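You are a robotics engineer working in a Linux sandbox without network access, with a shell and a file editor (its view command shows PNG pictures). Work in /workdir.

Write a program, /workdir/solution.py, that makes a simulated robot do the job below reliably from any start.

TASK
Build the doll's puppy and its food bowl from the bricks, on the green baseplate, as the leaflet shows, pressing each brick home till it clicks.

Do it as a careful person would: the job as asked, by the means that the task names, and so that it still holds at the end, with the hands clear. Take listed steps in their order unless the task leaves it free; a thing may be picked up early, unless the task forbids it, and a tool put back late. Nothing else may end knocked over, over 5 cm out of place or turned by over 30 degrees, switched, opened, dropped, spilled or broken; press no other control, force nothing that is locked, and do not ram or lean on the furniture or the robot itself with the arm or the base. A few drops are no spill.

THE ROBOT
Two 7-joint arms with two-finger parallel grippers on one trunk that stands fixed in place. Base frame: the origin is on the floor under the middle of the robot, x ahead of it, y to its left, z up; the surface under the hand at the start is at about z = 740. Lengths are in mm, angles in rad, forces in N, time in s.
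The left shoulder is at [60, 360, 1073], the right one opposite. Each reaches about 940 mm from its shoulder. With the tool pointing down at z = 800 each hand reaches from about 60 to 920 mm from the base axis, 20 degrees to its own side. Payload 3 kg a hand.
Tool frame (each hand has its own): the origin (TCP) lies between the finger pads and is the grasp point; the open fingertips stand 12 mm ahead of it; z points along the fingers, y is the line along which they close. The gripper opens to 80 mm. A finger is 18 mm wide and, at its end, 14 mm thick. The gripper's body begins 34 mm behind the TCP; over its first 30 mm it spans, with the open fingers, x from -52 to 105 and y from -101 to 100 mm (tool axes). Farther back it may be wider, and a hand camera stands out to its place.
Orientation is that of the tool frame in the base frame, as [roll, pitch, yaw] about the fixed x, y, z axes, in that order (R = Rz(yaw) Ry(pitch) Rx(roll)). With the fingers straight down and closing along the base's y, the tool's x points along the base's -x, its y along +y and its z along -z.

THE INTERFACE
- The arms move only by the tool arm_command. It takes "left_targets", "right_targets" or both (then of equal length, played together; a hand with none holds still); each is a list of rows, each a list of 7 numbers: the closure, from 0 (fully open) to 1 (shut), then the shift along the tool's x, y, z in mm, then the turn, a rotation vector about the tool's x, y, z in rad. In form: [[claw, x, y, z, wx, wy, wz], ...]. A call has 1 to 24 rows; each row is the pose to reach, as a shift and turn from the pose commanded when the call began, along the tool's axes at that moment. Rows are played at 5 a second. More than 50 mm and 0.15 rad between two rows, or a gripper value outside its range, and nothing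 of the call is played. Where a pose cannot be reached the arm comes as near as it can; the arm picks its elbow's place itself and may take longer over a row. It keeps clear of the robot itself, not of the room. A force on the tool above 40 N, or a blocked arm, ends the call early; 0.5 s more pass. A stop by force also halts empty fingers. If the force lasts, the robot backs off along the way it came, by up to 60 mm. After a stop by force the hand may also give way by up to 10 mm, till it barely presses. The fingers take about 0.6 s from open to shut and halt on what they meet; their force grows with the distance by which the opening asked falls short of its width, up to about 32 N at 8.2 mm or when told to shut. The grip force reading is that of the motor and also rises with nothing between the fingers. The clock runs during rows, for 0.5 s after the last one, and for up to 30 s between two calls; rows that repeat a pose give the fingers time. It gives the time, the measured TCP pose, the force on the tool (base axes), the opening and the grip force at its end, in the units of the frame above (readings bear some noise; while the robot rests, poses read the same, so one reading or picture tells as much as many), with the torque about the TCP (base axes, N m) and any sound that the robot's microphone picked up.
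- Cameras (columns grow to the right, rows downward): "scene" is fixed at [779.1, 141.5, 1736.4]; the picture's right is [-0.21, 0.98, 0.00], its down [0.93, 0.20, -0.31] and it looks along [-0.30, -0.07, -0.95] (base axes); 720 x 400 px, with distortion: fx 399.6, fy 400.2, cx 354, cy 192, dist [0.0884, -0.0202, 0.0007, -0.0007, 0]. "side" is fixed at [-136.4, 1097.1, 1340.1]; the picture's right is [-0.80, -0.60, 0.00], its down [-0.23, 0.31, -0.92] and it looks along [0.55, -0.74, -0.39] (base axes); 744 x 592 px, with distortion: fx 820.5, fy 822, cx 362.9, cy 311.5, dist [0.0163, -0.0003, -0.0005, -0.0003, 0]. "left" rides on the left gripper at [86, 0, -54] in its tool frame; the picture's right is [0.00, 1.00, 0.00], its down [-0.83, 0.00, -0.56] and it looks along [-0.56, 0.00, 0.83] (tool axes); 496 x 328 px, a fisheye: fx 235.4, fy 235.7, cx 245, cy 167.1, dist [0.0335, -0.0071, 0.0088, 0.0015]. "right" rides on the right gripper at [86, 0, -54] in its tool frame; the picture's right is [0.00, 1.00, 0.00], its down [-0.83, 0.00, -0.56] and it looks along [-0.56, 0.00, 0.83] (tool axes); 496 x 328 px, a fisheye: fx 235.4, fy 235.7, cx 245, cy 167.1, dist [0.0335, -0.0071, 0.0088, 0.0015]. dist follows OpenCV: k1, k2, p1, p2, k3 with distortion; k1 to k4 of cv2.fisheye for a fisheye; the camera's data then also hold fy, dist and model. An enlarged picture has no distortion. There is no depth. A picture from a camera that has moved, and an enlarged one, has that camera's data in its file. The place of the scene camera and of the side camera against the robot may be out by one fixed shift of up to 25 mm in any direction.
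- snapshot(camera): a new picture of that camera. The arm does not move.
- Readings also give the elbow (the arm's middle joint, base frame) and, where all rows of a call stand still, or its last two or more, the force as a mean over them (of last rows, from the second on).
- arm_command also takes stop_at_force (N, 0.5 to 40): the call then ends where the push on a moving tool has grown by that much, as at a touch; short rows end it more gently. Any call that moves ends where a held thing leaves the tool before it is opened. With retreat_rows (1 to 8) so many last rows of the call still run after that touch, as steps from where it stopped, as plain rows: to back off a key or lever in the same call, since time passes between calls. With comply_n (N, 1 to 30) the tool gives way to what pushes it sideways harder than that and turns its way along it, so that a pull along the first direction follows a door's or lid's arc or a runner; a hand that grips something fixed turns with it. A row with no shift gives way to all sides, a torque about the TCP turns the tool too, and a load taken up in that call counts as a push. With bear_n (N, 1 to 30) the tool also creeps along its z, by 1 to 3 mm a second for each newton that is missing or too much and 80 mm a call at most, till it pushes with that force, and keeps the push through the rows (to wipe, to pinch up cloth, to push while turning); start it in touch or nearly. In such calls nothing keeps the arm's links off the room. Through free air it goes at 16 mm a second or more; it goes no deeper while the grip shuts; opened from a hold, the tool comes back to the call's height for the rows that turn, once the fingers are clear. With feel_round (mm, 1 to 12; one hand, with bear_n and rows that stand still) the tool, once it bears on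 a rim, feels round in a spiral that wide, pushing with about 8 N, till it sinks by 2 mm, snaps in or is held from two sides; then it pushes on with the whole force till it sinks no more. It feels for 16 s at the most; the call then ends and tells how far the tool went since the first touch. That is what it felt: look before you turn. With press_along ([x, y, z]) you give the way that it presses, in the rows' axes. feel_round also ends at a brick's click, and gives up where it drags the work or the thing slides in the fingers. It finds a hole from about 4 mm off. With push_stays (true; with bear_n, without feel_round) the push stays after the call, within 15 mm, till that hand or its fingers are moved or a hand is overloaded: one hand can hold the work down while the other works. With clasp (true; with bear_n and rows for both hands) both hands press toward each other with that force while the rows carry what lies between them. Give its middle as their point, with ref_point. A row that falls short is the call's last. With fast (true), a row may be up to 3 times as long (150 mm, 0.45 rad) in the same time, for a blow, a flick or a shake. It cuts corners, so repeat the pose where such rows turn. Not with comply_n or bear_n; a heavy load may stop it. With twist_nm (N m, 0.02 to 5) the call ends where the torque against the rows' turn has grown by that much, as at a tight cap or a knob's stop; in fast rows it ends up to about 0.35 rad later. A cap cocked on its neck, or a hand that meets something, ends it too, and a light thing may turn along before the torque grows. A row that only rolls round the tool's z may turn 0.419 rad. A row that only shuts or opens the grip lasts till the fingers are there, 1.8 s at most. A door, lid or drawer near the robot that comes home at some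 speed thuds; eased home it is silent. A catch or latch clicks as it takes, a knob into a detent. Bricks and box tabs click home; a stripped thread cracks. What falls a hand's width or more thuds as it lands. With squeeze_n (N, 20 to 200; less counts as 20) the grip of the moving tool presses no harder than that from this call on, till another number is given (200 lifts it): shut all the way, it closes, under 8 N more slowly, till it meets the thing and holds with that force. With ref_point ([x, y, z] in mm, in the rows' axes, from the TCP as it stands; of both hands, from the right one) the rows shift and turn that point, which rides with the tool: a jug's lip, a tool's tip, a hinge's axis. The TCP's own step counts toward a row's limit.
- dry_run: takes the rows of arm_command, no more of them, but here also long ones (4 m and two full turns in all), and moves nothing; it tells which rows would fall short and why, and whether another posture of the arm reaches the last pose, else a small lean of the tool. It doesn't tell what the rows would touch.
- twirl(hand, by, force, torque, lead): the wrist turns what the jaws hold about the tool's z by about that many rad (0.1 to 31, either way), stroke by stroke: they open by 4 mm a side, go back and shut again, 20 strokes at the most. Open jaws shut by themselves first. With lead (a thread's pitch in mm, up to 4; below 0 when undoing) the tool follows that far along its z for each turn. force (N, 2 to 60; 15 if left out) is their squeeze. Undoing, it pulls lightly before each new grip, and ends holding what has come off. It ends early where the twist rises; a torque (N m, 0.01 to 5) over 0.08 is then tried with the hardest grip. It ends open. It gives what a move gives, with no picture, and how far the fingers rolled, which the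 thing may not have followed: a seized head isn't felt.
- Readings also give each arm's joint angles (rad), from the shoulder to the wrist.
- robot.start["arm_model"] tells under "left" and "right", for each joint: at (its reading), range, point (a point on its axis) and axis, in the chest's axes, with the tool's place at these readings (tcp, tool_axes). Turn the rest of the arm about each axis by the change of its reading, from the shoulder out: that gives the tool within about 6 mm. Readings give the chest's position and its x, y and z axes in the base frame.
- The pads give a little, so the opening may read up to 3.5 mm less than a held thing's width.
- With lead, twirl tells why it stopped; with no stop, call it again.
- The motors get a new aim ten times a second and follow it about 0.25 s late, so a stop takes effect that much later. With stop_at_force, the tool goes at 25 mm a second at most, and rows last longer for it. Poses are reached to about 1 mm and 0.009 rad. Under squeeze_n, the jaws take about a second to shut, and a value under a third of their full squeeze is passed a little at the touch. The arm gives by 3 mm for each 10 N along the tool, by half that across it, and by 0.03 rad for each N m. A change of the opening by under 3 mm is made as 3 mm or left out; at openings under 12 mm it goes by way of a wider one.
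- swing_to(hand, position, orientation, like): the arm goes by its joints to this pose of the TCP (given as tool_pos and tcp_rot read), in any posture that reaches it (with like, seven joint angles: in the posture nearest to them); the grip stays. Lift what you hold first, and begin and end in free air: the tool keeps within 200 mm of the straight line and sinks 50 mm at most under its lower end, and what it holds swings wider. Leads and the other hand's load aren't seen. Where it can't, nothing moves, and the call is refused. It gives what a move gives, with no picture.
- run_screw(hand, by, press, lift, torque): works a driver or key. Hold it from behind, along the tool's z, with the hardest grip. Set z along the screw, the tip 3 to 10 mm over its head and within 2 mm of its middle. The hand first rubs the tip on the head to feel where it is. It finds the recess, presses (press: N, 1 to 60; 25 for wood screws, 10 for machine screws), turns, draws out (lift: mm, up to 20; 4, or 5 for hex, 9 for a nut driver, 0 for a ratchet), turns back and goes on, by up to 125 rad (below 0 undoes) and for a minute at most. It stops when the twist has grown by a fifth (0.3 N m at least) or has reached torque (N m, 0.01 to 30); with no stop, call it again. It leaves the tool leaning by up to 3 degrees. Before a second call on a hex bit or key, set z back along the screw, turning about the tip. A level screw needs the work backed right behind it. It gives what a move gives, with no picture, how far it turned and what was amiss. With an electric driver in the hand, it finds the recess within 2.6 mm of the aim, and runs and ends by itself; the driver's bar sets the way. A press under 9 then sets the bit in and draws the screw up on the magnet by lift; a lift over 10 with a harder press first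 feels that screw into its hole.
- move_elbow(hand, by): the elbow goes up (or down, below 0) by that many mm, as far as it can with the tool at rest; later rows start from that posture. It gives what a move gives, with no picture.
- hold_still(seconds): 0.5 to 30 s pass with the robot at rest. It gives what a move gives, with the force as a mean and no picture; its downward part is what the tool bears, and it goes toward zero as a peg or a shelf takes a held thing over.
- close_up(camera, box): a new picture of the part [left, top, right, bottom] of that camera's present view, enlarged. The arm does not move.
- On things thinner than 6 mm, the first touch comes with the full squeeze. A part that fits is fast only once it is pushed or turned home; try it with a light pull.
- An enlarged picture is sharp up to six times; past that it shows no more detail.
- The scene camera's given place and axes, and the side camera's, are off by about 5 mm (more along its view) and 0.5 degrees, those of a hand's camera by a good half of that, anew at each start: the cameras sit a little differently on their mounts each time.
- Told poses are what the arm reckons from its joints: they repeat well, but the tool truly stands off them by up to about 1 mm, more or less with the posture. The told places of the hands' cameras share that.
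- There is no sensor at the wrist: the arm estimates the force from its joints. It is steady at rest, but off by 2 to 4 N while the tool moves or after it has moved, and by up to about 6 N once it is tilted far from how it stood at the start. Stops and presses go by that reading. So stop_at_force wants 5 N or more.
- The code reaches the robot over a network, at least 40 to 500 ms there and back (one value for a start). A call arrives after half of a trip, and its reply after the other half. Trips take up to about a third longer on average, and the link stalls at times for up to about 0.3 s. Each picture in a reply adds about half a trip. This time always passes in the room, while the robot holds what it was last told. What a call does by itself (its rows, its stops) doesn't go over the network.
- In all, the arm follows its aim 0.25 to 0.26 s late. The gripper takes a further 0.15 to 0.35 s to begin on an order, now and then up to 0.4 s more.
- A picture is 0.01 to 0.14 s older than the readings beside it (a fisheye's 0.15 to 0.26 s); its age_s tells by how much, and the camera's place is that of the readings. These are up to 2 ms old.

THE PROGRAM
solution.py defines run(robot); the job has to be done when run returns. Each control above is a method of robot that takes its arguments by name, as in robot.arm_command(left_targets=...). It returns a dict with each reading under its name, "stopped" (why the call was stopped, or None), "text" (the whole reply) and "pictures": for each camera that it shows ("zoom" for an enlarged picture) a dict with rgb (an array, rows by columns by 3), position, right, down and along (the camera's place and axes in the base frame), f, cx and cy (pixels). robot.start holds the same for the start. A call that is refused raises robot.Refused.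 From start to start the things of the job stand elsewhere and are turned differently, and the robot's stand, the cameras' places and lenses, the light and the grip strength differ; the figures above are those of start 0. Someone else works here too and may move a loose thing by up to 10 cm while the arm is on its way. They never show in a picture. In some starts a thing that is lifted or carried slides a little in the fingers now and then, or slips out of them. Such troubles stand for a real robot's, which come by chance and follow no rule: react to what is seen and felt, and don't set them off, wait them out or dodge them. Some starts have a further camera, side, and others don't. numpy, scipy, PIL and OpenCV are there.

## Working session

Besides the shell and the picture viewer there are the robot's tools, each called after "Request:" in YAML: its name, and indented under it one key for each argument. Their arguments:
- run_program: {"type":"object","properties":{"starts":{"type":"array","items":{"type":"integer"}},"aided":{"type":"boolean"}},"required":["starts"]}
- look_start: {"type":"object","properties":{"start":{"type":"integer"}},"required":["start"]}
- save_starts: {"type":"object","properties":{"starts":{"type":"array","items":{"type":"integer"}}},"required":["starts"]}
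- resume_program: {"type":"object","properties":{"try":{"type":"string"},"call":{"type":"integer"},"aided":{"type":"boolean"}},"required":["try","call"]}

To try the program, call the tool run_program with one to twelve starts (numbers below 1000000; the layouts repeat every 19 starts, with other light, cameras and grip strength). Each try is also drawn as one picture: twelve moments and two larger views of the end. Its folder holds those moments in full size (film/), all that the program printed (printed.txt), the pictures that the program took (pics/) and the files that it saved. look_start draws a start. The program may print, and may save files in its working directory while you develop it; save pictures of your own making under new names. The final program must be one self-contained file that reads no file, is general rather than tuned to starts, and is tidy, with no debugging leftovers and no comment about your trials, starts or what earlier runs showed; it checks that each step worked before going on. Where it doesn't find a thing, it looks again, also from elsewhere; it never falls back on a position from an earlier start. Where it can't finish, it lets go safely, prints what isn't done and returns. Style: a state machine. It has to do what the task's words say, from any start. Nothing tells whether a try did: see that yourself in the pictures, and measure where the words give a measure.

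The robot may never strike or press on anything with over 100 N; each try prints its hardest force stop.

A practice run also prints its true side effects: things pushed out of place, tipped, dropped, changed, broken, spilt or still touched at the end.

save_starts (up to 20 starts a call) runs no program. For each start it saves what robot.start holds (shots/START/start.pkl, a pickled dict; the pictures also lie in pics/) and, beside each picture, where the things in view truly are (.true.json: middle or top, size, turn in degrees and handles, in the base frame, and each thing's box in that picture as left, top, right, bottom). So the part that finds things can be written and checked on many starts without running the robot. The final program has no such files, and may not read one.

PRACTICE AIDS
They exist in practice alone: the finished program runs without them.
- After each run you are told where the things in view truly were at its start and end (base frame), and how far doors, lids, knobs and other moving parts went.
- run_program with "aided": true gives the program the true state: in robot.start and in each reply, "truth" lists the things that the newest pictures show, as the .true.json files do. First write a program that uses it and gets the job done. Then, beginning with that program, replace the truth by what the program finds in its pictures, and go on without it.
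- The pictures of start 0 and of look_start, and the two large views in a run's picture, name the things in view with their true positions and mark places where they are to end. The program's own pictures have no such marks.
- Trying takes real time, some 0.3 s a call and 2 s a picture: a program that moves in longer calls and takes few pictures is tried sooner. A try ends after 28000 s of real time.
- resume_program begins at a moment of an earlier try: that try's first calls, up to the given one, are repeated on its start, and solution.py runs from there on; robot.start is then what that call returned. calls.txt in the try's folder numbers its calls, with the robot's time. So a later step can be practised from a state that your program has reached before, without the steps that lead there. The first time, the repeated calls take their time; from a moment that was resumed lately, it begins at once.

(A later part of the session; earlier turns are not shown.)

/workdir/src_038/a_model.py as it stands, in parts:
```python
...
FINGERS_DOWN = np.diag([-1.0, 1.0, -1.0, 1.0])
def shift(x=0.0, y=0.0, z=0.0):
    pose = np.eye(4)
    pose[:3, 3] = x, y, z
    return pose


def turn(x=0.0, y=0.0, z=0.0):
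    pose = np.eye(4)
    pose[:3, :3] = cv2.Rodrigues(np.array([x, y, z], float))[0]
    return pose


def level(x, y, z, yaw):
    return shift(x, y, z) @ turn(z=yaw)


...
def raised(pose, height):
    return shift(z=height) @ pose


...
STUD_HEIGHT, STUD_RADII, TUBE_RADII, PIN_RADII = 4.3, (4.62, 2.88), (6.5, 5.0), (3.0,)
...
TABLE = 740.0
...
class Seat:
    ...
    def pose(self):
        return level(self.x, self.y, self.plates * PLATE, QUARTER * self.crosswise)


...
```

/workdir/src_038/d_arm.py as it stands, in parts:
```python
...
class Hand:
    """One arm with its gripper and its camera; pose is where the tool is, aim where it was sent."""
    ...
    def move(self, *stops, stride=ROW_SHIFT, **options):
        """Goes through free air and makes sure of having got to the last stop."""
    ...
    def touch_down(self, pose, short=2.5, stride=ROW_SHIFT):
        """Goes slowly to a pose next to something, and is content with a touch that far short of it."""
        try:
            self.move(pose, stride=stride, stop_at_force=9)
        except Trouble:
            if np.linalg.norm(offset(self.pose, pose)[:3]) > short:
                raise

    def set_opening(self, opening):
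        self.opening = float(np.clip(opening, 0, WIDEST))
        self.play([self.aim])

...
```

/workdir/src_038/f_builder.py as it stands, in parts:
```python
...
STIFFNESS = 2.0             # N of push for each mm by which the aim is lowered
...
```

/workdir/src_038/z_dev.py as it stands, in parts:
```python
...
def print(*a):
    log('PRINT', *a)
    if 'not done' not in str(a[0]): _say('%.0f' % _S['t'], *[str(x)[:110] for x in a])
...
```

View /workdir/v/m.png

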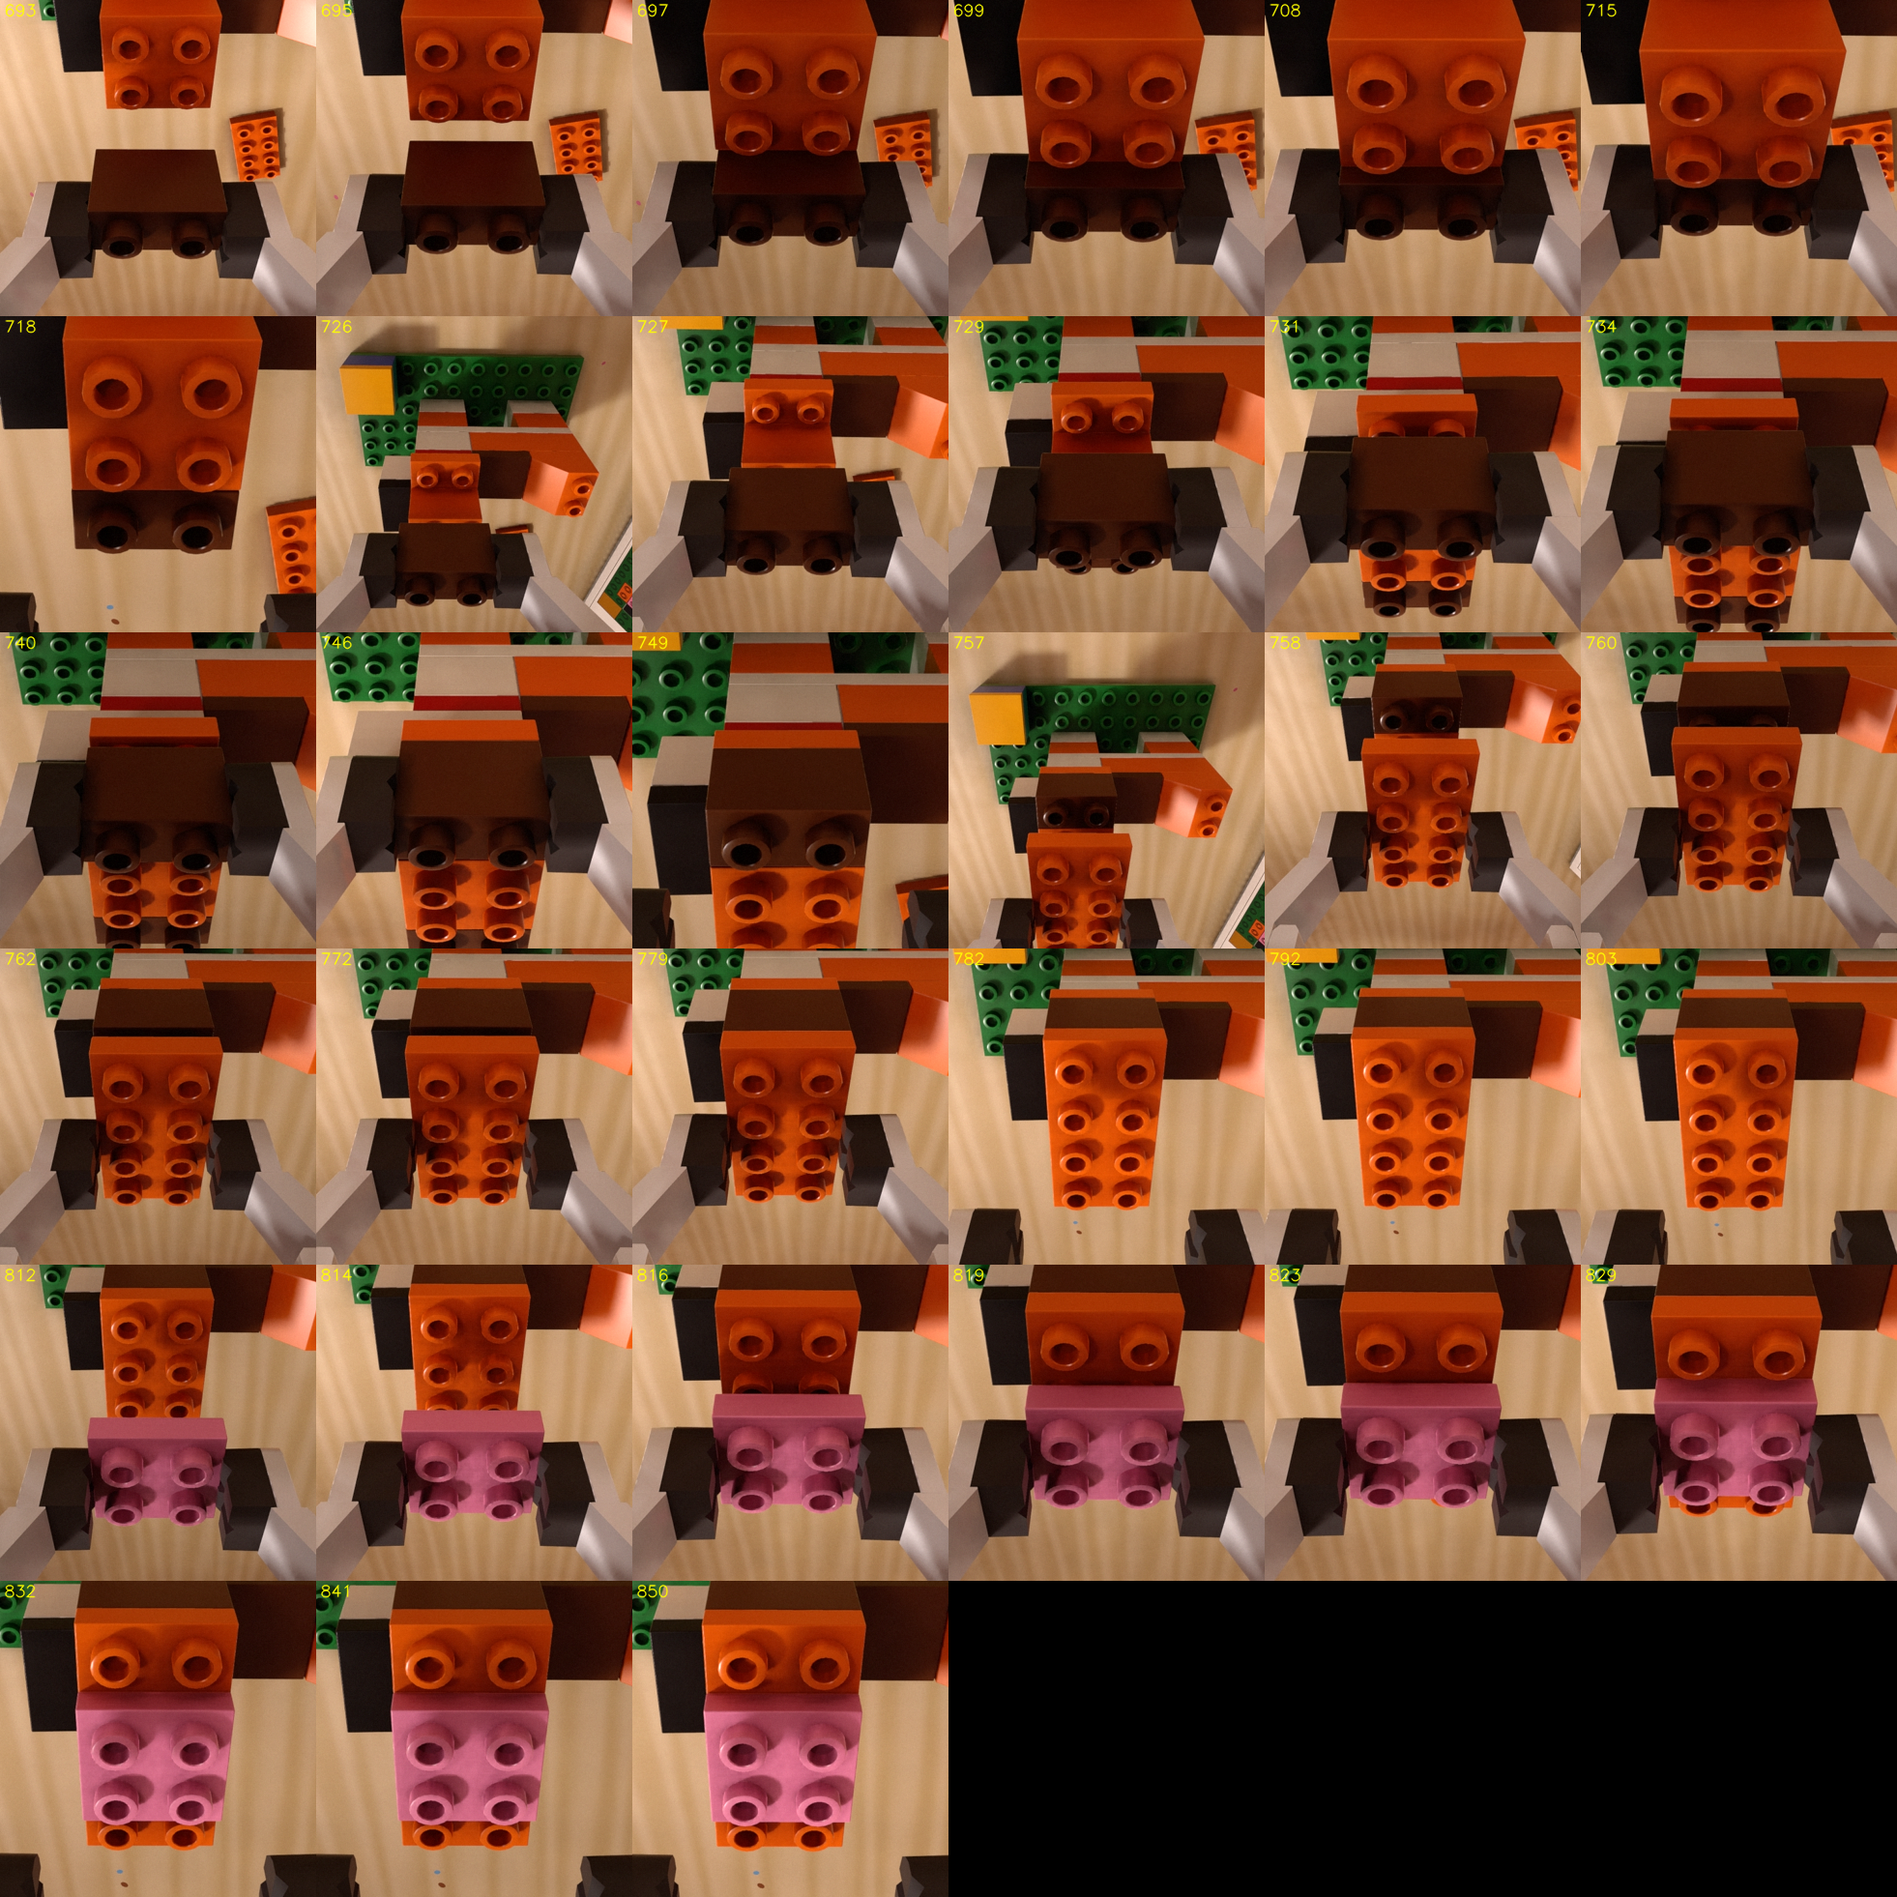

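```bash
cd /workdir && python3 - <<'EOF'
import glob,re,collections
tot=0
for f in sorted(glob.glob('runs/0[23][0-9]_start*/log.txt')):
    run=int(f[5:8])
    if run<28: continue
    seat=None;st=None;ev=[];tot+=1
    for l in open(f):
        m=re.search(r'JOB .* seat (\w+)',l)
        if m: seat=m.group(1)
        m=re.match(r'\s*[\d.]+ ([A-Z_]+) \(real',l)
        if m: st=m.group(1)
        if 'heard' in l and ('pop' in l or 'click' in l):
            h=l[l.index('heard'):].strip()
            ev.append((seat,st,h.count('click'),h.count('pop')))
    if any(e[3] for e in ev):
        i=[k for k,e in enumerate(ev) if e[3]][0]
        print(f[5:-8],' '.join(f"{s}{st[0]}:{'c'*c}{'p'*p}" for s,st,c,p in ev[max(0,i-1):]))
print(tot)
EOF
grep -h "heard" runs/035_start52/log.txt | sed 's/.*heard/heard/' | sort | uniq -c; sed -n 705,724p runs/039_start84/calls.txt | tr '\n' ';'
```

```text
028_start10 15P:c NoneS:ppppp NoneS:p
028_start12 8P:c 8R:p 8T:c 9P:c 10P:c
030_start26 4P:c 4R:p 4T:c 5P:c 6P:c 7P:c 8P:c 9P:c 10P:c 11P:c 12P:c 13P:c 14P:c 15P:c 16P:c 17P:c 18P:c 19P:c
030_start37 11P:c 11R:p 11T:c 12P:c 13P:c 14P:c 15P:c 16P:c 17P:c 18P:c 19P:c
48
     20 heard: click
      1 heard: thud stopped in row 22 (left hand): the held thing left the tool; the commanded pose is now the measured one
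705 1188.1 s close_up;706 1189.7 s arm_command;707 1191.0 s arm_command;708 1192.3 s arm_command;709 1193.6 s arm_command;710 1194.8 s arm_command;711 1196.1 s arm_command;712 1197.4 s arm_command;713 1198.7 s arm_command;714 1200.1 s arm_command;715 1200.5 s close_up;716 1202.5 s arm_command;717 1204.2 s arm_command;718 1205.9 s arm_command;719 1207.6 s arm_command;720 1209.9 s arm_command;721 1210.2 s close_up;722 1212.5 s arm_command;723 1214.2 s arm_command;724 1214.6 s close_up;
```

```bash
cd /workdir && cat > solution.py <<'EOF'
def run(robot):
    s = robot.start
    print([l for l in s["text"].splitlines() if l.startswith("heard") or "stopped" in l])
    for side in ("left", "right"):
        print(side, s.get(side + "_tool_pos"), s.get(side + "_tcp_rot"), s.get(side + "_wrist_force"), s.get(side + "_torque"), s.get(side + "_width"))
EOF
```

```text
(no output)
```

Request:
resume_program:
  try: "039_start84"
  call: 719
  aided: true

```text
start 84: the program ran to its end; ended at 1208 s after 0 calls; force stops 0; side effects: puppy is still touched; picture: runs/040_start84/film.png
truly, at the start (base frame, mm): green base plate middle [703.0, 174.0, 745.0], turned 174.0 degrees; white two-by-two brick middle [572.0, -162.0, 752.0], turned 76.0 degrees; white two-by-two brick middle [614.0, 272.0, 752.0], turned 71.0 degrees; orange two-by-two brick middle [584.0, 94.0, 752.0], turned -164.0 degrees; orange two-by-two brick middle [496.0, 85.0, 752.0], turned 109.0 degrees; blue two-by-two brick middle [735.0, 449.0, 752.0], turned 46.0 degrees; yellow two-by-two building tile middle [586.0, -330.0, 743.0], turned -126.0 degrees; white two-by-six building plate middle [622.0, 441.0, 745.0], turned 148.0 degrees; orange two-by-four brick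 middle [853.0, -199.0, 752.0], turned -73.0 degrees; white two-by-two brick middle [575.0, -58.0, 752.0], turned 156.0 degrees; brown two-by-two building tile middle [694.0, 334.0, 743.0], turned -16.0 degrees; orange two-by-two sloped brick middle [532.0, 374.0, 752.0], turned 126.0 degrees; red two-by-two building plate middle [666.0, -204.0, 745.0], turned 168.0 degrees; white two-by-three brick middle [615.0, 31.0, 752.0], turned -160.0 degrees; orange two-by-four building plate middle [691.0, -66.0, 745.0], turned -162.0 degrees; black one-by-two building tile middle [672.0, 271.0, 743.0], turned 126.0 degrees
truly, at the end (base frame, mm): green base plate middle [702.0, 177.0, 745.0], turned 173.0 degrees; white two-by-two brick middle [686.0, 178.0, 803.0], turned 173.0 degrees; white two-by-two brick middle [749.0, 171.0, 758.0], turned 83.0 degrees; orange two-by-two brick middle [686.0, 178.0, 777.0], turned -97.0 degrees; orange two-by-two brick middle [749.0, 171.0, 777.0], turned -97.0 degrees; blue two-by-two brick middle [642.0, 216.0, 758.0], turned 173.0 degrees; yellow two-by-two building tile middle [642.0, 216.0, 769.0], turned -97.0 degrees; white two-by-six building plate middle [718.0, 175.0, 790.0], turned 173.0 degrees; orange two-by-four brick middle [733.0, 173.0, 803.0], turned -7.0 degrees; white two-by-two brick middle [686.0, 178.0, 758.0], turned -97.0 degrees; brown two-by-two building tile middle [718.0, 175.0, 814.0], turned -7.0 degrees; orange two-by-two sloped brick middle [749.0, 171.0, 822.0], turned 173.0 degrees; red two-by-two building plate middle [686.0, 178.0, 816.0], turned -7.0 degrees; white two-by-three brick middle [678.0, 179.0, 828.0], turned -7.0 degrees; orange two-by-four building plate middle [686.0, 178.0,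 841.0], turned -97.0 degrees; black one-by-two building tile middle [662.0, 181.0, 839.0], turned 83.0 degrees
['heard: click']
left [686.2, 177.6, 878.5] [3.136, -0.005, 1.454] [-2.1, -0.8, 22.6] [0.38, 0.29, 0.29] 30.7
right [378.9, -500.3, 1059.9] [-3.14, -0.002, 3.141] [-1.4, 0.8, 0.4] [-0.12, -0.13, 0.03] 74.6
```

Request:
resume_program:
  try: "039_start84"
  call: 722
  aided: true

```text
start 84: the program ran to its end; ended at 1213 s after 0 calls; force stops 0; side effects: none; picture: runs/041_start84/film.png
truly, at the start (base frame, mm): green base plate middle [703.0, 174.0, 745.0], turned 174.0 degrees; white two-by-two brick middle [572.0, -162.0, 752.0], turned 76.0 degrees; white two-by-two brick middle [614.0, 272.0, 752.0], turned 71.0 degrees; orange two-by-two brick middle [584.0, 94.0, 752.0], turned -164.0 degrees; orange two-by-two brick middle [496.0, 85.0, 752.0], turned 109.0 degrees; blue two-by-two brick middle [735.0, 449.0, 752.0], turned 46.0 degrees; yellow two-by-two building tile middle [586.0, -330.0, 743.0], turned -126.0 degrees; white two-by-six building plate middle [622.0, 441.0, 745.0], turned 148.0 degrees; orange two-by-four brick middle [853.0, -199.0, 752.0], turned -73.0 degrees; white two-by-two brick middle [575.0, -58.0, 752.0], turned 156.0 degrees; brown two-by-two building tile middle [694.0, 334.0, 743.0], turned -16.0 degrees; orange two-by-two sloped brick middle [532.0, 374.0, 752.0], turned 126.0 degrees; red two-by-two building plate middle [666.0, -204.0, 745.0], turned 168.0 degrees; white two-by-three brick middle [615.0, 31.0, 752.0], turned -160.0 degrees; orange two-by-four building plate middle [691.0, -66.0, 745.0], turned -162.0 degrees; black one-by-two building tile middle [672.0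, 271.0, 743.0], turned 126.0 degrees
truly, at the end (base frame, mm): green base plate middle [701.0, 177.0, 745.0], turned 173.0 degrees; white two-by-two brick middle [685.0, 178.0, 803.0], turned 173.0 degrees; white two-by-two brick middle [749.0, 171.0, 758.0], turned 83.0 degrees; orange two-by-two brick middle [685.0, 178.0, 777.0], turned -97.0 degrees; orange two-by-two brick middle [749.0, 171.0, 777.0], turned -97.0 degrees; blue two-by-two brick middle [642.0, 216.0, 758.0], turned 173.0 degrees; yellow two-by-two building tile middle [642.0, 216.0, 769.0], turned -97.0 degrees; white two-by-six building plate middle [717.0, 175.0, 790.0], turned 173.0 degrees; orange two-by-four brick middle [733.0, 173.0, 803.0], turned -7.0 degrees; white two-by-two brick middle [685.0, 178.0, 758.0], turned -97.0 degrees; brown two-by-two building tile middle [717.0, 175.0, 814.0], turned -7.0 degrees; orange two-by-two sloped brick middle [749.0, 171.0, 822.0], turned 173.0 degrees; red two-by-two building plate middle [685.0, 178.0, 816.0], turned -7.0 degrees; white two-by-three brick middle [678.0, 179.0, 829.0], turned -7.0 degrees; orange two-by-four building plate middle [685.0, 178.0, 841.0], turned -97.0 degrees; black one-by-two building tile middle [662.0, 181.0, 840.0], turned 83.0 degrees
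['heard: pop']
left [685.8, 177.7, 878.6] [3.138, -0.005, 1.454] [0.9, -1.4, 0.0] [0.31, 0.19, 0.32] 38.6
right [379.5, -499.9, 1059.7] [-3.14, -0.002, 3.141] [-1.4, 0.8, 0.3] [-0.13, -0.13, 0.03] 74.6
```

```bash
cd /workdir; grep -n "RELEASE\b" src/[a-e]*.py; for r in 028_start12:8 030_start26:4 030_start37:11; do f=runs/${r%:*}/log.txt; n=$(grep -n "heard.*pop" $f | head -1 | cut -d: -f1); echo "== $r"; sed -n "$((n-9)),$((n+2))p" $f | cut -c1-210 | sed 's/ j .*heard/ heard/; s/ j -\?[0-9].*//'; done
```

```text
src/e_planning.py:4:RELEASE = 7.0       # how much the fingers open to let go
src/e_planning.py:50:    return min(clearance(tool, grip.width + spare, points) for spare in (0, RELEASE))
== 028_start12:8
 596.2    sight err [-0.45 -0.1   3.69  1.93 -2.23 -2.52] held [-0.3  -0.04  1.34 -0.97  0.42 -1.72] gap 4.0 seat [ 0.17 -0.37  1.14  0.69 -2.36 -7.85] pic 158:0.70 158:0.77
 597.8    cmd r 4  [529.3, 77.5, 812.2] F [-1.0, -0.8, 6.5] w 30.9
 597.8    SUNK 4.0 [-0.77  0.1   2.69  3.93 -2.22 -2.51] clicks 0 F 6.5 gap 3.2
 599.1    cmd r 4  [529.2, 77.3, 809.5] F [0.4, 0.9, 9.3] w 30.9 heard: click
 599.1    SUNK 4.0 [-0.61  0.06 -0.01  5.93  0.77 -0.51] clicks 1 F 9.3 gap 0.4
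 600.3    cmd r 3  [529.1, 77.2, 809.5] F [1.3, 0.2, 4.9] w 30.9
 600.3    SUNK -3.1 [-0.46 -0.04 -0.01  4.93 -1.22 -2.51] clicks 1 F 4.9 gap 0.3
 600.3    sight err [-0.51  0.09 -0.1   4.15  0.76 -0.76] held [-0.38 -0.05  1.34 -0.91  0.92 -1.45] gap 0.2 seat [ 0.13 -0.51  1.24  1.52 -3.84 -9.32] pic 159:0.68 159:0.77
 600.3 RELEASE (real 696 call 450)
 602.4    cmd r 1  [529.0, 77.2, 809.4] F [0.5, 0.5, 1.2] w 38.9 heard: pop
 603.8    cmd r 4  [528.9, 77.3, 843.3] F [0.6, 1.1, 0.0] w 38.9
 603.8 VERIFY (real 698 call 452)
== 030_start26:4
 263.6    sight err [-0.57  0.03  3.6  -1.22 -0.96  3.74] held [ 0.07  0.07  0.15 -5.76 -0.34 -0.37] gap 4.0 seat [-0.   -0.16  0.56  0.28  0.46 -1.82] pic 108:0.75 108:0.78
 265.2    cmd l 4  [697.7, 145.0, 767.9] F [-0.8, 0.6, 4.4] w 30.8
 265.2    SUNK 4.0 [-0.73 -0.17  2.6  -1.21  2.04  3.74] clicks 0 F 4.4 gap 3.1
 266.5    cmd l 4  [697.7, 144.7, 765.4] F [-1.6, -0.1, 8.0] w 30.8 heard: click
 266.5    SUNK 4.0 [-0.73  0.13  0.1  -1.21  2.04  3.74] clicks 1 F 8.0 gap 0.5
 267.7    cmd l 3  [697.2, 145.1, 765.1] F [0.5, -0.2, 2.5] w 30.8
 267.7    SUNK -3.8 [-0.24 -0.28 -0.2  -1.21  2.04  4.74] clicks 1 F 2.5 gap -0.1
 267.7    sight err [-0.86  0.05  0.03 -1.81  2.37  0.97] held [ 0.07  0.04  0.17 -6.31 -0.65 -0.55] gap 0.5 seat [0.33 0.43 0.35 0.05 0.75 1.78] pic 109:0.76 109:0.82
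 267.7 RELEASE (real 388 call 253)
 269.3    cmd l 1  [697.0, 145.3, 764.0] F [0.3, -0.5, -1.3] w 38.9 heard: pop
 270.6    cmd l 4  [696.1, 144.8, 798.6] F [-0.2, -0.6, 0.0] w 38.9
 270.6 VERIFY (real 390 call 255)
== 030_start37:11
 652.1    SUNK 4.0 [-0.36  0.14  0.06  2.29 -1.04  2.82] clicks 0 F 10.5 gap 0.3
 653.5    cmd l 3  [695.0, 140.1, 833.0] F [-0.5, 1.8, 15.3] w 30.8
 653.5    SUNK 3.5 [-0.36  0.14  0.06  2.29 -1.04  2.82] clicks 0 F 15.3 gap 0.3
 654.6    cmd l 2  [694.9, 140.0, 832.9] F [0.4, 2.4, 18.6] w 30.8
 654.6    SUNK 1.1 [-0.29  0.1  -0.05  4.3   0.96  2.83] clicks 0 F 18.6 gap 0.2
 656.5    cmd l 6  [695.0, 140.0, 833.0] F [2.3, 1.9, 4.7] w 30.8 heard: click
 656.5    SUNK -8.0 [-0.31  0.2   0.05  4.3   0.96  2.83] clicks 1 F 4.7 gap 0.3
 656.5    sight err [-0.26  0.01 -0.06  4.9   3.18  2.93] held [ 0.54 -0.04 -3.6   1.66  8.05  2.29] gap 0.1 seat [ 0.45  0.69  0.57 -1.66 -2.13 -2.38] pic 166:0.68 166:0.75
 656.5 RELEASE (real 791 call 462)
 658.8    cmd l 1  [694.0, 139.6, 831.1] F [1.6, -0.2, 0.5] w 39.0 heard: pop
 660.4    cmd l 4  [693.0, 139.3, 865.3] F [-0.1, 0.5, -0.4] w 39.0
 660.4 VERIFY (real 793 call 464)
```

```bash
cd /workdir && grep -n "crown\|def tip_height" -A1 src/[a-e]*.py | head -30; sed -n 722,746p runs/039_start84/calls.txt | tr '\n' ';'; cat > probe_head.py <<'EOF'

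def mk(robot, side='left'):
    h = Hand.__new__(Hand); h.robot, h.side, h.heard = robot, side, Counter()
    h.sign = 1 if side == 'left' else -1; h.shoulder = np.array([60.0, 360.0 * h.sign, 1073.0])
    h.note(robot.start); h.aim = h.pose; h.opening = h.width
    h.heard.clear()
    note = h.note
    def g(r):
        note(r); h.last = r
    h.note = g
    return h
def say(h, tag):
    r = h.last
    print(tag, r[h.side + '_tool_pos'], 'F', r[h.side + '_wrist_force'], 'T', r[h.side + '_torque'], 'w', h.width, *[l for l in r['text'].splitlines() if l.startswith('heard')])
def tamp(h, above, dx, dy, force, stroke=4.0, z=884.0, tag='', yielding=True):
    at = above @ shift(dx, dy, above[2, 3] - z)
    h.set_opening(0); h.move(raised(at, 14)); h.touch_down(raised(at, 2.0), stride=6); idle = h.push
    for _ in range(12):
        lack = force - (h.push - idle)
        if lack < 0: break
        n = sum(h.heard.values())
        (h.bear_down if yielding else h.sink)(min(stroke, 1 + lack / STIFFNESS))
        if sum(h.heard.values()) > n: say(h, tag + ' stroke')
    say(h, tag + ' end')
    h.move(raised(at, 14), stride=6); say(h, tag + ' up')
EOF
cat > xp.py <<'EOF'
def run(robot):
    h = mk(robot); above = h.pose
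    tamp(h, above, 0, 0, 27, tag='mid1')
    tamp(h, above, 0, 0, 28.5, tag='mid2')
    tamp(h, above, 16, 0, 14, 2.0, tag='near')
    tamp(h, above, -16, 0, 14, 2.0, tag='far')
    tamp(h, above, 0, 0, 34, tag='mid3')
    print(dict(h.heard))
EOF
cat src/[a-y]_*.py probe_head.py xp.py > solution.py
```

```text
src/a_model.py:159:        self.crown = self.studs.mean(0) if count else np.zeros(2)
src/a_model.py-160-        self.top = height + (STUD_HEIGHT if count else 0.0)
--
src/e_planning.py:69:def tip_height(shape):
src/e_planning.py-70-    """How far over a piece's underside the fingertips end."""
722 1212.5 s arm_command;723 1214.2 s arm_command;724 1214.6 s close_up;725 1216.4 s arm_command;726 1218.5 s arm_command;727 1220.2 s arm_command;728 1221.9 s arm_command;729 1223.5 s arm_command;730 1225.2 s arm_command;731 1226.5 s arm_command;732 1229.2 s arm_command;733 1230.7 s arm_command;734 1231.1 s close_up;735 1233.1 s arm_command;736 1235.2 s arm_command;737 1236.8 s arm_command;738 1238.5 s arm_command;739 1240.2 s arm_command;740 1241.9 s arm_command;741 1243.4 s arm_command;742 1244.7 s arm_command;743 1247.3 s arm_command;744 1248.8 s arm_command;745 1249.2 s close_up;746 1253.4 s arm_command;
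```

Request:
resume_program:
  try: "039_start84"
  call: 723
  aided: true

```text
start 84: the program ran to its end; ended at 1285 s after 46 calls; force stops 0; side effects: none; picture: runs/042_start84/film.png
truly, at the start (base frame, mm): green base plate middle [703.0, 174.0, 745.0], turned 174.0 degrees; white two-by-two brick middle [572.0, -162.0, 752.0], turned 76.0 degrees; white two-by-two brick middle [614.0, 272.0, 752.0], turned 71.0 degrees; orange two-by-two brick middle [584.0, 94.0, 752.0], turned -164.0 degrees; orange two-by-two brick middle [496.0, 85.0, 752.0], turned 109.0 degrees; blue two-by-two brick middle [735.0, 449.0, 752.0], turned 46.0 degrees; yellow two-by-two building tile middle [586.0, -330.0, 743.0], turned -126.0 degrees; white two-by-six building plate middle [622.0, 441.0, 745.0], turned 148.0 degrees; orange two-by-four brick middle [853.0, -199.0, 752.0], turned -73.0 degrees; white two-by-two brick middle [575.0, -58.0, 752.0], turned 156.0 degrees; brown two-by-two building tile middle [694.0, 334.0, 743.0], turned -16.0 degrees; orange two-by-two sloped brick middle [532.0, 374.0, 752.0], turned 126.0 degrees; red two-by-two building plate middle [666.0, -204.0, 745.0], turned 168.0 degrees; white two-by-three brick middle [615.0, 31.0, 752.0], turned -160.0 degrees; orange two-by-four building plate middle [691.0, -66.0, 745.0], turned -162.0 degrees; black one-by-two building tile middle [672.0, 271.0, 743.0], turned 126.0 degrees
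truly, at the end (base frame, mm): green base plate middle [699.0, 177.0, 745.0], turned 173.0 degrees; white two-by-two brick middle [683.0, 179.0, 803.0], turned 173.0 degrees; white two-by-two brick middle [747.0, 171.0, 758.0], turned 83.0 degrees; orange two-by-two brick middle [683.0, 179.0, 777.0], turned -97.0 degrees; orange two-by-two brick middle [747.0, 171.0, 777.0], turned -97.0 degrees; blue two-by-two brick middle [639.0, 216.0, 758.0], turned 173.0 degrees; yellow two-by-two building tile middle [639.0, 216.0, 769.0], turned -97.0 degrees; white two-by-six building plate middle [715.0, 175.0, 790.0], turned 173.0 degrees; orange two-by-four brick middle [731.0, 173.0, 803.0], turned -7.0 degrees; white two-by-two brick middle [683.0, 179.0, 758.0], turned -97.0 degrees; brown two-by-two building tile middle [715.0, 175.0, 814.0], turned -7.0 degrees; orange two-by-two sloped brick middle [747.0, 171.0, 822.0], turned 173.0 degrees; red two-by-two building plate middle [683.0, 179.0, 816.0], turned -7.0 degrees; white two-by-three brick middle [675.0, 180.0, 829.0], turned -7.0 degrees; orange two-by-four building plate middle [683.0, 179.0, 841.0], turned -97.0 degrees; black one-by-two building tile middle [659.0, 182.0, 839.0], turned 83.0 degrees
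mid1 end [686.2, 177.5, 884.8] F [-4.5, 1.3, 31.4] T [0.18, 0.21, 0.23] w 0.0
mid1 up [686.0, 178.5, 897.7] F [-2.3, -1.5, -0.3] T [0.27, -0.19, 0.14] w 0.0
mid2 end [685.4, 177.8, 885.0] F [-4.3, 1.7, 31.6] T [0.17, 0.32, 0.34] w 0.0
mid2 up [686.2, 177.9, 898.4] F [0.4, -2.2, -1.1] T [0.26, 0.15, 0.26] w 0.0
near end [687.2, 193.7, 885.1] F [-1.6, 1.0, 18.8] T [0.16, 0.41, 0.28] w 0.0
near up [687.8, 193.6, 897.9] F [-0.3, -1.3, -0.4] T [0.31, 0.03, 0.18] w 0.0
far end [684.1, 161.7, 885.0] F [-2.3, 0.4, 17.9] T [0.3, 0.35, 0.26] w 0.0
far up [684.0, 162.0, 897.9] F [0.2, -0.8, -1.6] T [0.17, 0.12, 0.17] w 0.0
mid3 end [685.7, 178.0, 884.7] F [-7.4, 1.5, 35.7] T [0.19, 0.15, 0.24] w 0.0
mid3 up [685.2, 177.9, 897.5] F [-1.2, 0.3, -0.1] T [0.1, -0.16, 0.16] w 0.0
{'click': 0, 'pop': 0}
```

```bash
cd /workdir && cat > xp.py <<'EOF'
def run(robot):
    h = mk(robot); above = h.pose
    base = level(701.3, 176.8, TABLE, np.radians(173.3))
    def at(u, v, top, yaw):
        return base @ shift(u, v, top + 12) @ turn(z=yaw) @ FINGERS_DOWN
    def best(u, v, top, yaws):
        return max((at(u, v, top, y) for y in yaws), key=h.slack)
    def go(tag, pose, force, stroke):
        up = raised(pose, 930 - pose[2, 3]); h.set_opening(0)
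        h.move(raised(h.pose, 930 - h.pose[2, 3]), up)
        tamp(h, up, 0, 0, force, stroke, z=pose[2, 3], tag=tag)
    go('tail', best(-56, 0, 89.6 + STUD_HEIGHT, (0, np.pi)), 28, 4.0)
    go('nose', best(46, 0, 102.4, (0, np.pi)), 10, 1.5)
    print(dict(h.heard))
EOF
cat src/[a-y]_*.py probe_head.py xp.py > solution.py; sed -n '/^class Seat/,/^PLAN/p' src/a_model.py; sed -n 1,110p src/e_planning.py
```

```text
class Seat:
    """Where a piece belongs on the baseplate; its height is counted in plates, and so many studs hold it."""
    step: int
    kind: Kind
    x: float
    y: float
    plates: int
    studs: int = 4
    crosswise: bool = False
    overhanging: bool = False

    @property
    def pose(self):
        return level(self.x, self.y, self.plates * PLATE, QUARTER * self.crosswise)


# The puppy looks along the baseplate's +x, with the bowl at its right.
PLAN = [
# ---------------------------------------------------------------- what is where, and how to take it

LOOK_BACK = 38.0    # how far short of a piece the hand stops to look at it
RELEASE = 7.0       # how much the fingers open to let go
LEAST_ROOM = 1.2    # between the gripper and anything that it is not to touch
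LOWEST_TRAVEL = TABLE + 62
SLIDE_LENGTH = 60.0
HEADINGS = np.arange(24) * np.pi / 12


def gripper_blocks(opening):
    return np.concatenate([finger_blocks(opening), np.array([PALM] + HOUSING, float) + [-4, 4]])


def lowest_point(tool, blocks):
    return tool[2, 3] + (blocks * tool[2, :3, None]).min(2).sum(1).min()


RIGHTING_LEANS = [(lean, lowest_point(FINGERS_DOWN @ turn(y=lean), gripper_blocks(WIDEST)))
                  for lean in np.radians(np.arange(-45, 61, 4.5))]


def clearance(tool, opening, points, load=None):
    """The room left round the gripper (and a load: shape, pose in the tool) as it comes in along its z."""
    blocks = gripper_blocks(opening)
    if load is not None:
        hull = apply(load[1], load[0].hull)
        blocks = np.concatenate([blocks, [np.c_[hull.min(0), hull.max(0)]]])
    lowest = lowest_point(tool, blocks)
    if lowest < TABLE + LEAST_ROOM / 2:
        return lowest - TABLE - LEAST_ROOM
    local = apply(inverse(tool), points)
    local = local[(np.abs(local[:, :2]) < 140).all(1) & (local[:, 2] < blocks[:, 2, 1].max() + 30)]
    beside = np.maximum(blocks[:, None, :2, 0] - local[:, :2], local[:, :2] - blocks[:, None, :2, 1])
    gaps = np.maximum(beside.max(2), local[:, 2] - blocks[:, 2, 1:])
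    return float(gaps.min(initial=30.0))


def nearby(points, pose, radius):
    return points[np.linalg.norm(points[:, :2] - pose[:2, 3], axis=1) < radius]


def thinned(clouds):
    """Clouds of points as one, without the points that all but repeat another."""
    points = np.vstack([np.empty((0, 3)), *clouds])
    return points[np.unique(points // 5, axis=0, return_index=True)[1]]


def room_at_seat(tool, grip, points):
    return min(clearance(tool, grip.width + spare, points) for spare in (0, RELEASE))


def drawn_back(tool, distance=LOOK_BACK):
    return tool @ shift(z=-distance)


@dataclass(eq=False)
class Grip:
    """The tool's pose in a piece's frame, the width between the fingers, and how awkward that is.

    The ending is the piece's pose when it is set down again, but for its place and heading.
    """
    hold: np.ndarray
    width: float
    cost: float
    ending: np.ndarray = field(default_factory=lambda: shift(z=TABLE))


def tip_height(shape):
    """How far over a piece's underside the fingertips end."""
    return 6.5 if shape.height > PLATE else 1.7


def leaning(lean):
    """The tool's pose, leaning about the closing line, whose fingertips come down to the origin."""
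    return FINGERS_DOWN @ turn(y=lean) @ shift(FINGER_HALF * np.sign(lean), 0, -TIP)


def grips_on(shape, offsets, leans):
    """Grips on parallel sides, shifted along the fingers' width and leaning."""
    for quarter, along, lean in product(range(0, 4, 2 if shape.sloped else 1), offsets, np.radians(leans)):
        length, width = 2 * np.roll(shape.half, quarter)
        if width < WIDEST - 12 and abs(along) <= length / 2 - 4:
            hold = turn(z=quarter * QUARTER) @ shift(along, 0, tip_height(shape)) @ leaning(lean)
            yield Grip(hold, width, abs(along) + 200 * abs(lean) + abs(width - 32) / 4)


def pad_share(shape, hold, gap):
    """How much of the poorer pad has the piece under it, with the pads that far apart."""
    pad = np.array(list(product(np.linspace(-8.6, 8.6, 12), [gap / 2], np.linspace(-4, TIP - 0.5, 12))))
    return min((depth_inside(apply(hold, pad * [1, side, 1]), [(shape, np.eye(4))]) > 0).mean() for side in (1, -1))


def toppling(shape, pose):
    """How badly a piece let go in a pose lands: upright below 0.5, on a side up to 1.5, else on its top."""
    up = pose[2, :3] / np.r_[shape.half, shape.height / 2]
    return np.arctan2(np.abs(up[:2]).max(), up[2]) / QUARTER


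def righted(shape, hold):
    """The most upright pose in which a piece can be let go on the table, over the origin, and what that costs."""
    options = []
    for lean, lowest in RIGHTING_LEANS:
        pose = FINGERS_DOWN @ turn(y=lean) @ inverse(hold)
        bottom = apply(pose, shape.hull)[:, 2].min()
        drop = max(0.5, bottom - lowest + 1.5)
        if drop < 6:
            cost = np.interp(toppling(shape, pose), [0, 0.25, 0.5, 1.0, 1.4, 2], [0, 30, 250, 300, 700, 750])
            cost += 60 * np.arccos(np.clip(pose[2, 2], -1, 1)) + 30 * abs(lean) + 6 * drop
            options.append((cost, shift(*-apply(pose, shape.middle)[:2], TABLE + drop - bottom) @ pose))
```

Request:
resume_program:
  try: "039_start84"
  call: 723
  aided: true

```text
start 84: the program ran to its end; ended at 1250 s after 22 calls; force stops 0; side effects: none; picture: runs/043_start84/film.png
truly, at the start (base frame, mm): green base plate middle [703.0, 174.0, 745.0], turned 174.0 degrees; white two-by-two brick middle [572.0, -162.0, 752.0], turned 76.0 degrees; white two-by-two brick middle [614.0, 272.0, 752.0], turned 71.0 degrees; orange two-by-two brick middle [584.0, 94.0, 752.0], turned -164.0 degrees; orange two-by-two brick middle [496.0, 85.0, 752.0], turned 109.0 degrees; blue two-by-two brick middle [735.0, 449.0, 752.0], turned 46.0 degrees; yellow two-by-two building tile middle [586.0, -330.0, 743.0], turned -126.0 degrees; white two-by-six building plate middle [622.0, 441.0, 745.0], turned 148.0 degrees; orange two-by-four brick middle [853.0, -199.0, 752.0], turned -73.0 degrees; white two-by-two brick middle [575.0, -58.0, 752.0], turned 156.0 degrees; brown two-by-two building tile middle [694.0, 334.0, 743.0], turned -16.0 degrees; orange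 two-by-two sloped brick middle [532.0, 374.0, 752.0], turned 126.0 degrees; red two-by-two building plate middle [666.0, -204.0, 745.0], turned 168.0 degrees; white two-by-three brick middle [615.0, 31.0, 752.0], turned -160.0 degrees; orange two-by-four building plate middle [691.0, -66.0, 745.0], turned -162.0 degrees; black one-by-two building tile middle [672.0, 271.0, 743.0], turned 126.0 degrees
truly, at the end (base frame, mm): green base plate middle [701.0, 177.0, 745.0], turned 173.0 degrees; white two-by-two brick middle [685.0, 179.0, 803.0], turned 173.0 degrees; white two-by-two brick middle [748.0, 171.0, 758.0], turned 83.0 degrees; orange two-by-two brick middle [685.0, 179.0, 777.0], turned -97.0 degrees; orange two-by-two brick middle [748.0, 171.0, 777.0], turned -97.0 degrees; blue two-by-two brick middle [641.0, 216.0, 758.0], turned 173.0 degrees; yellow two-by-two building tile middle [641.0, 216.0, 769.0], turned -97.0 degrees; white two-by-six building plate middle [717.0, 175.0, 790.0], turned 173.0 degrees; orange two-by-four brick middle [733.0, 173.0, 803.0], turned -7.0 degrees; white two-by-two brick middle [685.0, 179.0, 758.0], turned -97.0 degrees; brown two-by-two building tile middle [717.0, 175.0, 814.0], turned -7.0 degrees; orange two-by-two sloped brick middle [748.0, 171.0, 822.0], turned 173.0 degrees; red two-by-two building plate middle [685.0, 179.0, 816.0], turned -7.0 degrees; white two-by-three brick middle [677.0, 179.0, 829.0], turned -7.0 degrees; orange two-by-four building plate middle [685.0, 178.0, 841.0], turned -97.0 degrees; black one-by-two building tile middle [661.0, 181.0, 839.0], turned 83.0 degrees
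tail end [757.5, 169.9, 846.0] F [-5.1, 1.2, 31.1] T [0.22, 0.09, 0.28] w 0.0
tail up [756.5, 170.9, 860.0] F [0.7, -0.4, 0.0] T [0.2, 0.17, 0.1] w 0.0
nose stroke [655.4, 182.2, 855.5] F [0.4, -1.5, 4.9] T [0.39, 0.27, 0.2] w 0.0 heard: click
nose end [655.1, 181.9, 854.7] F [-1.5, -1.0, 14.7] T [0.41, 0.16, 0.23] w 0.0
nose up [655.5, 182.0, 868.1] F [-1.9, -0.4, -0.6] T [0.21, -0.02, 0.15] w 0.0
{'click': 1, 'pop': 0}
```

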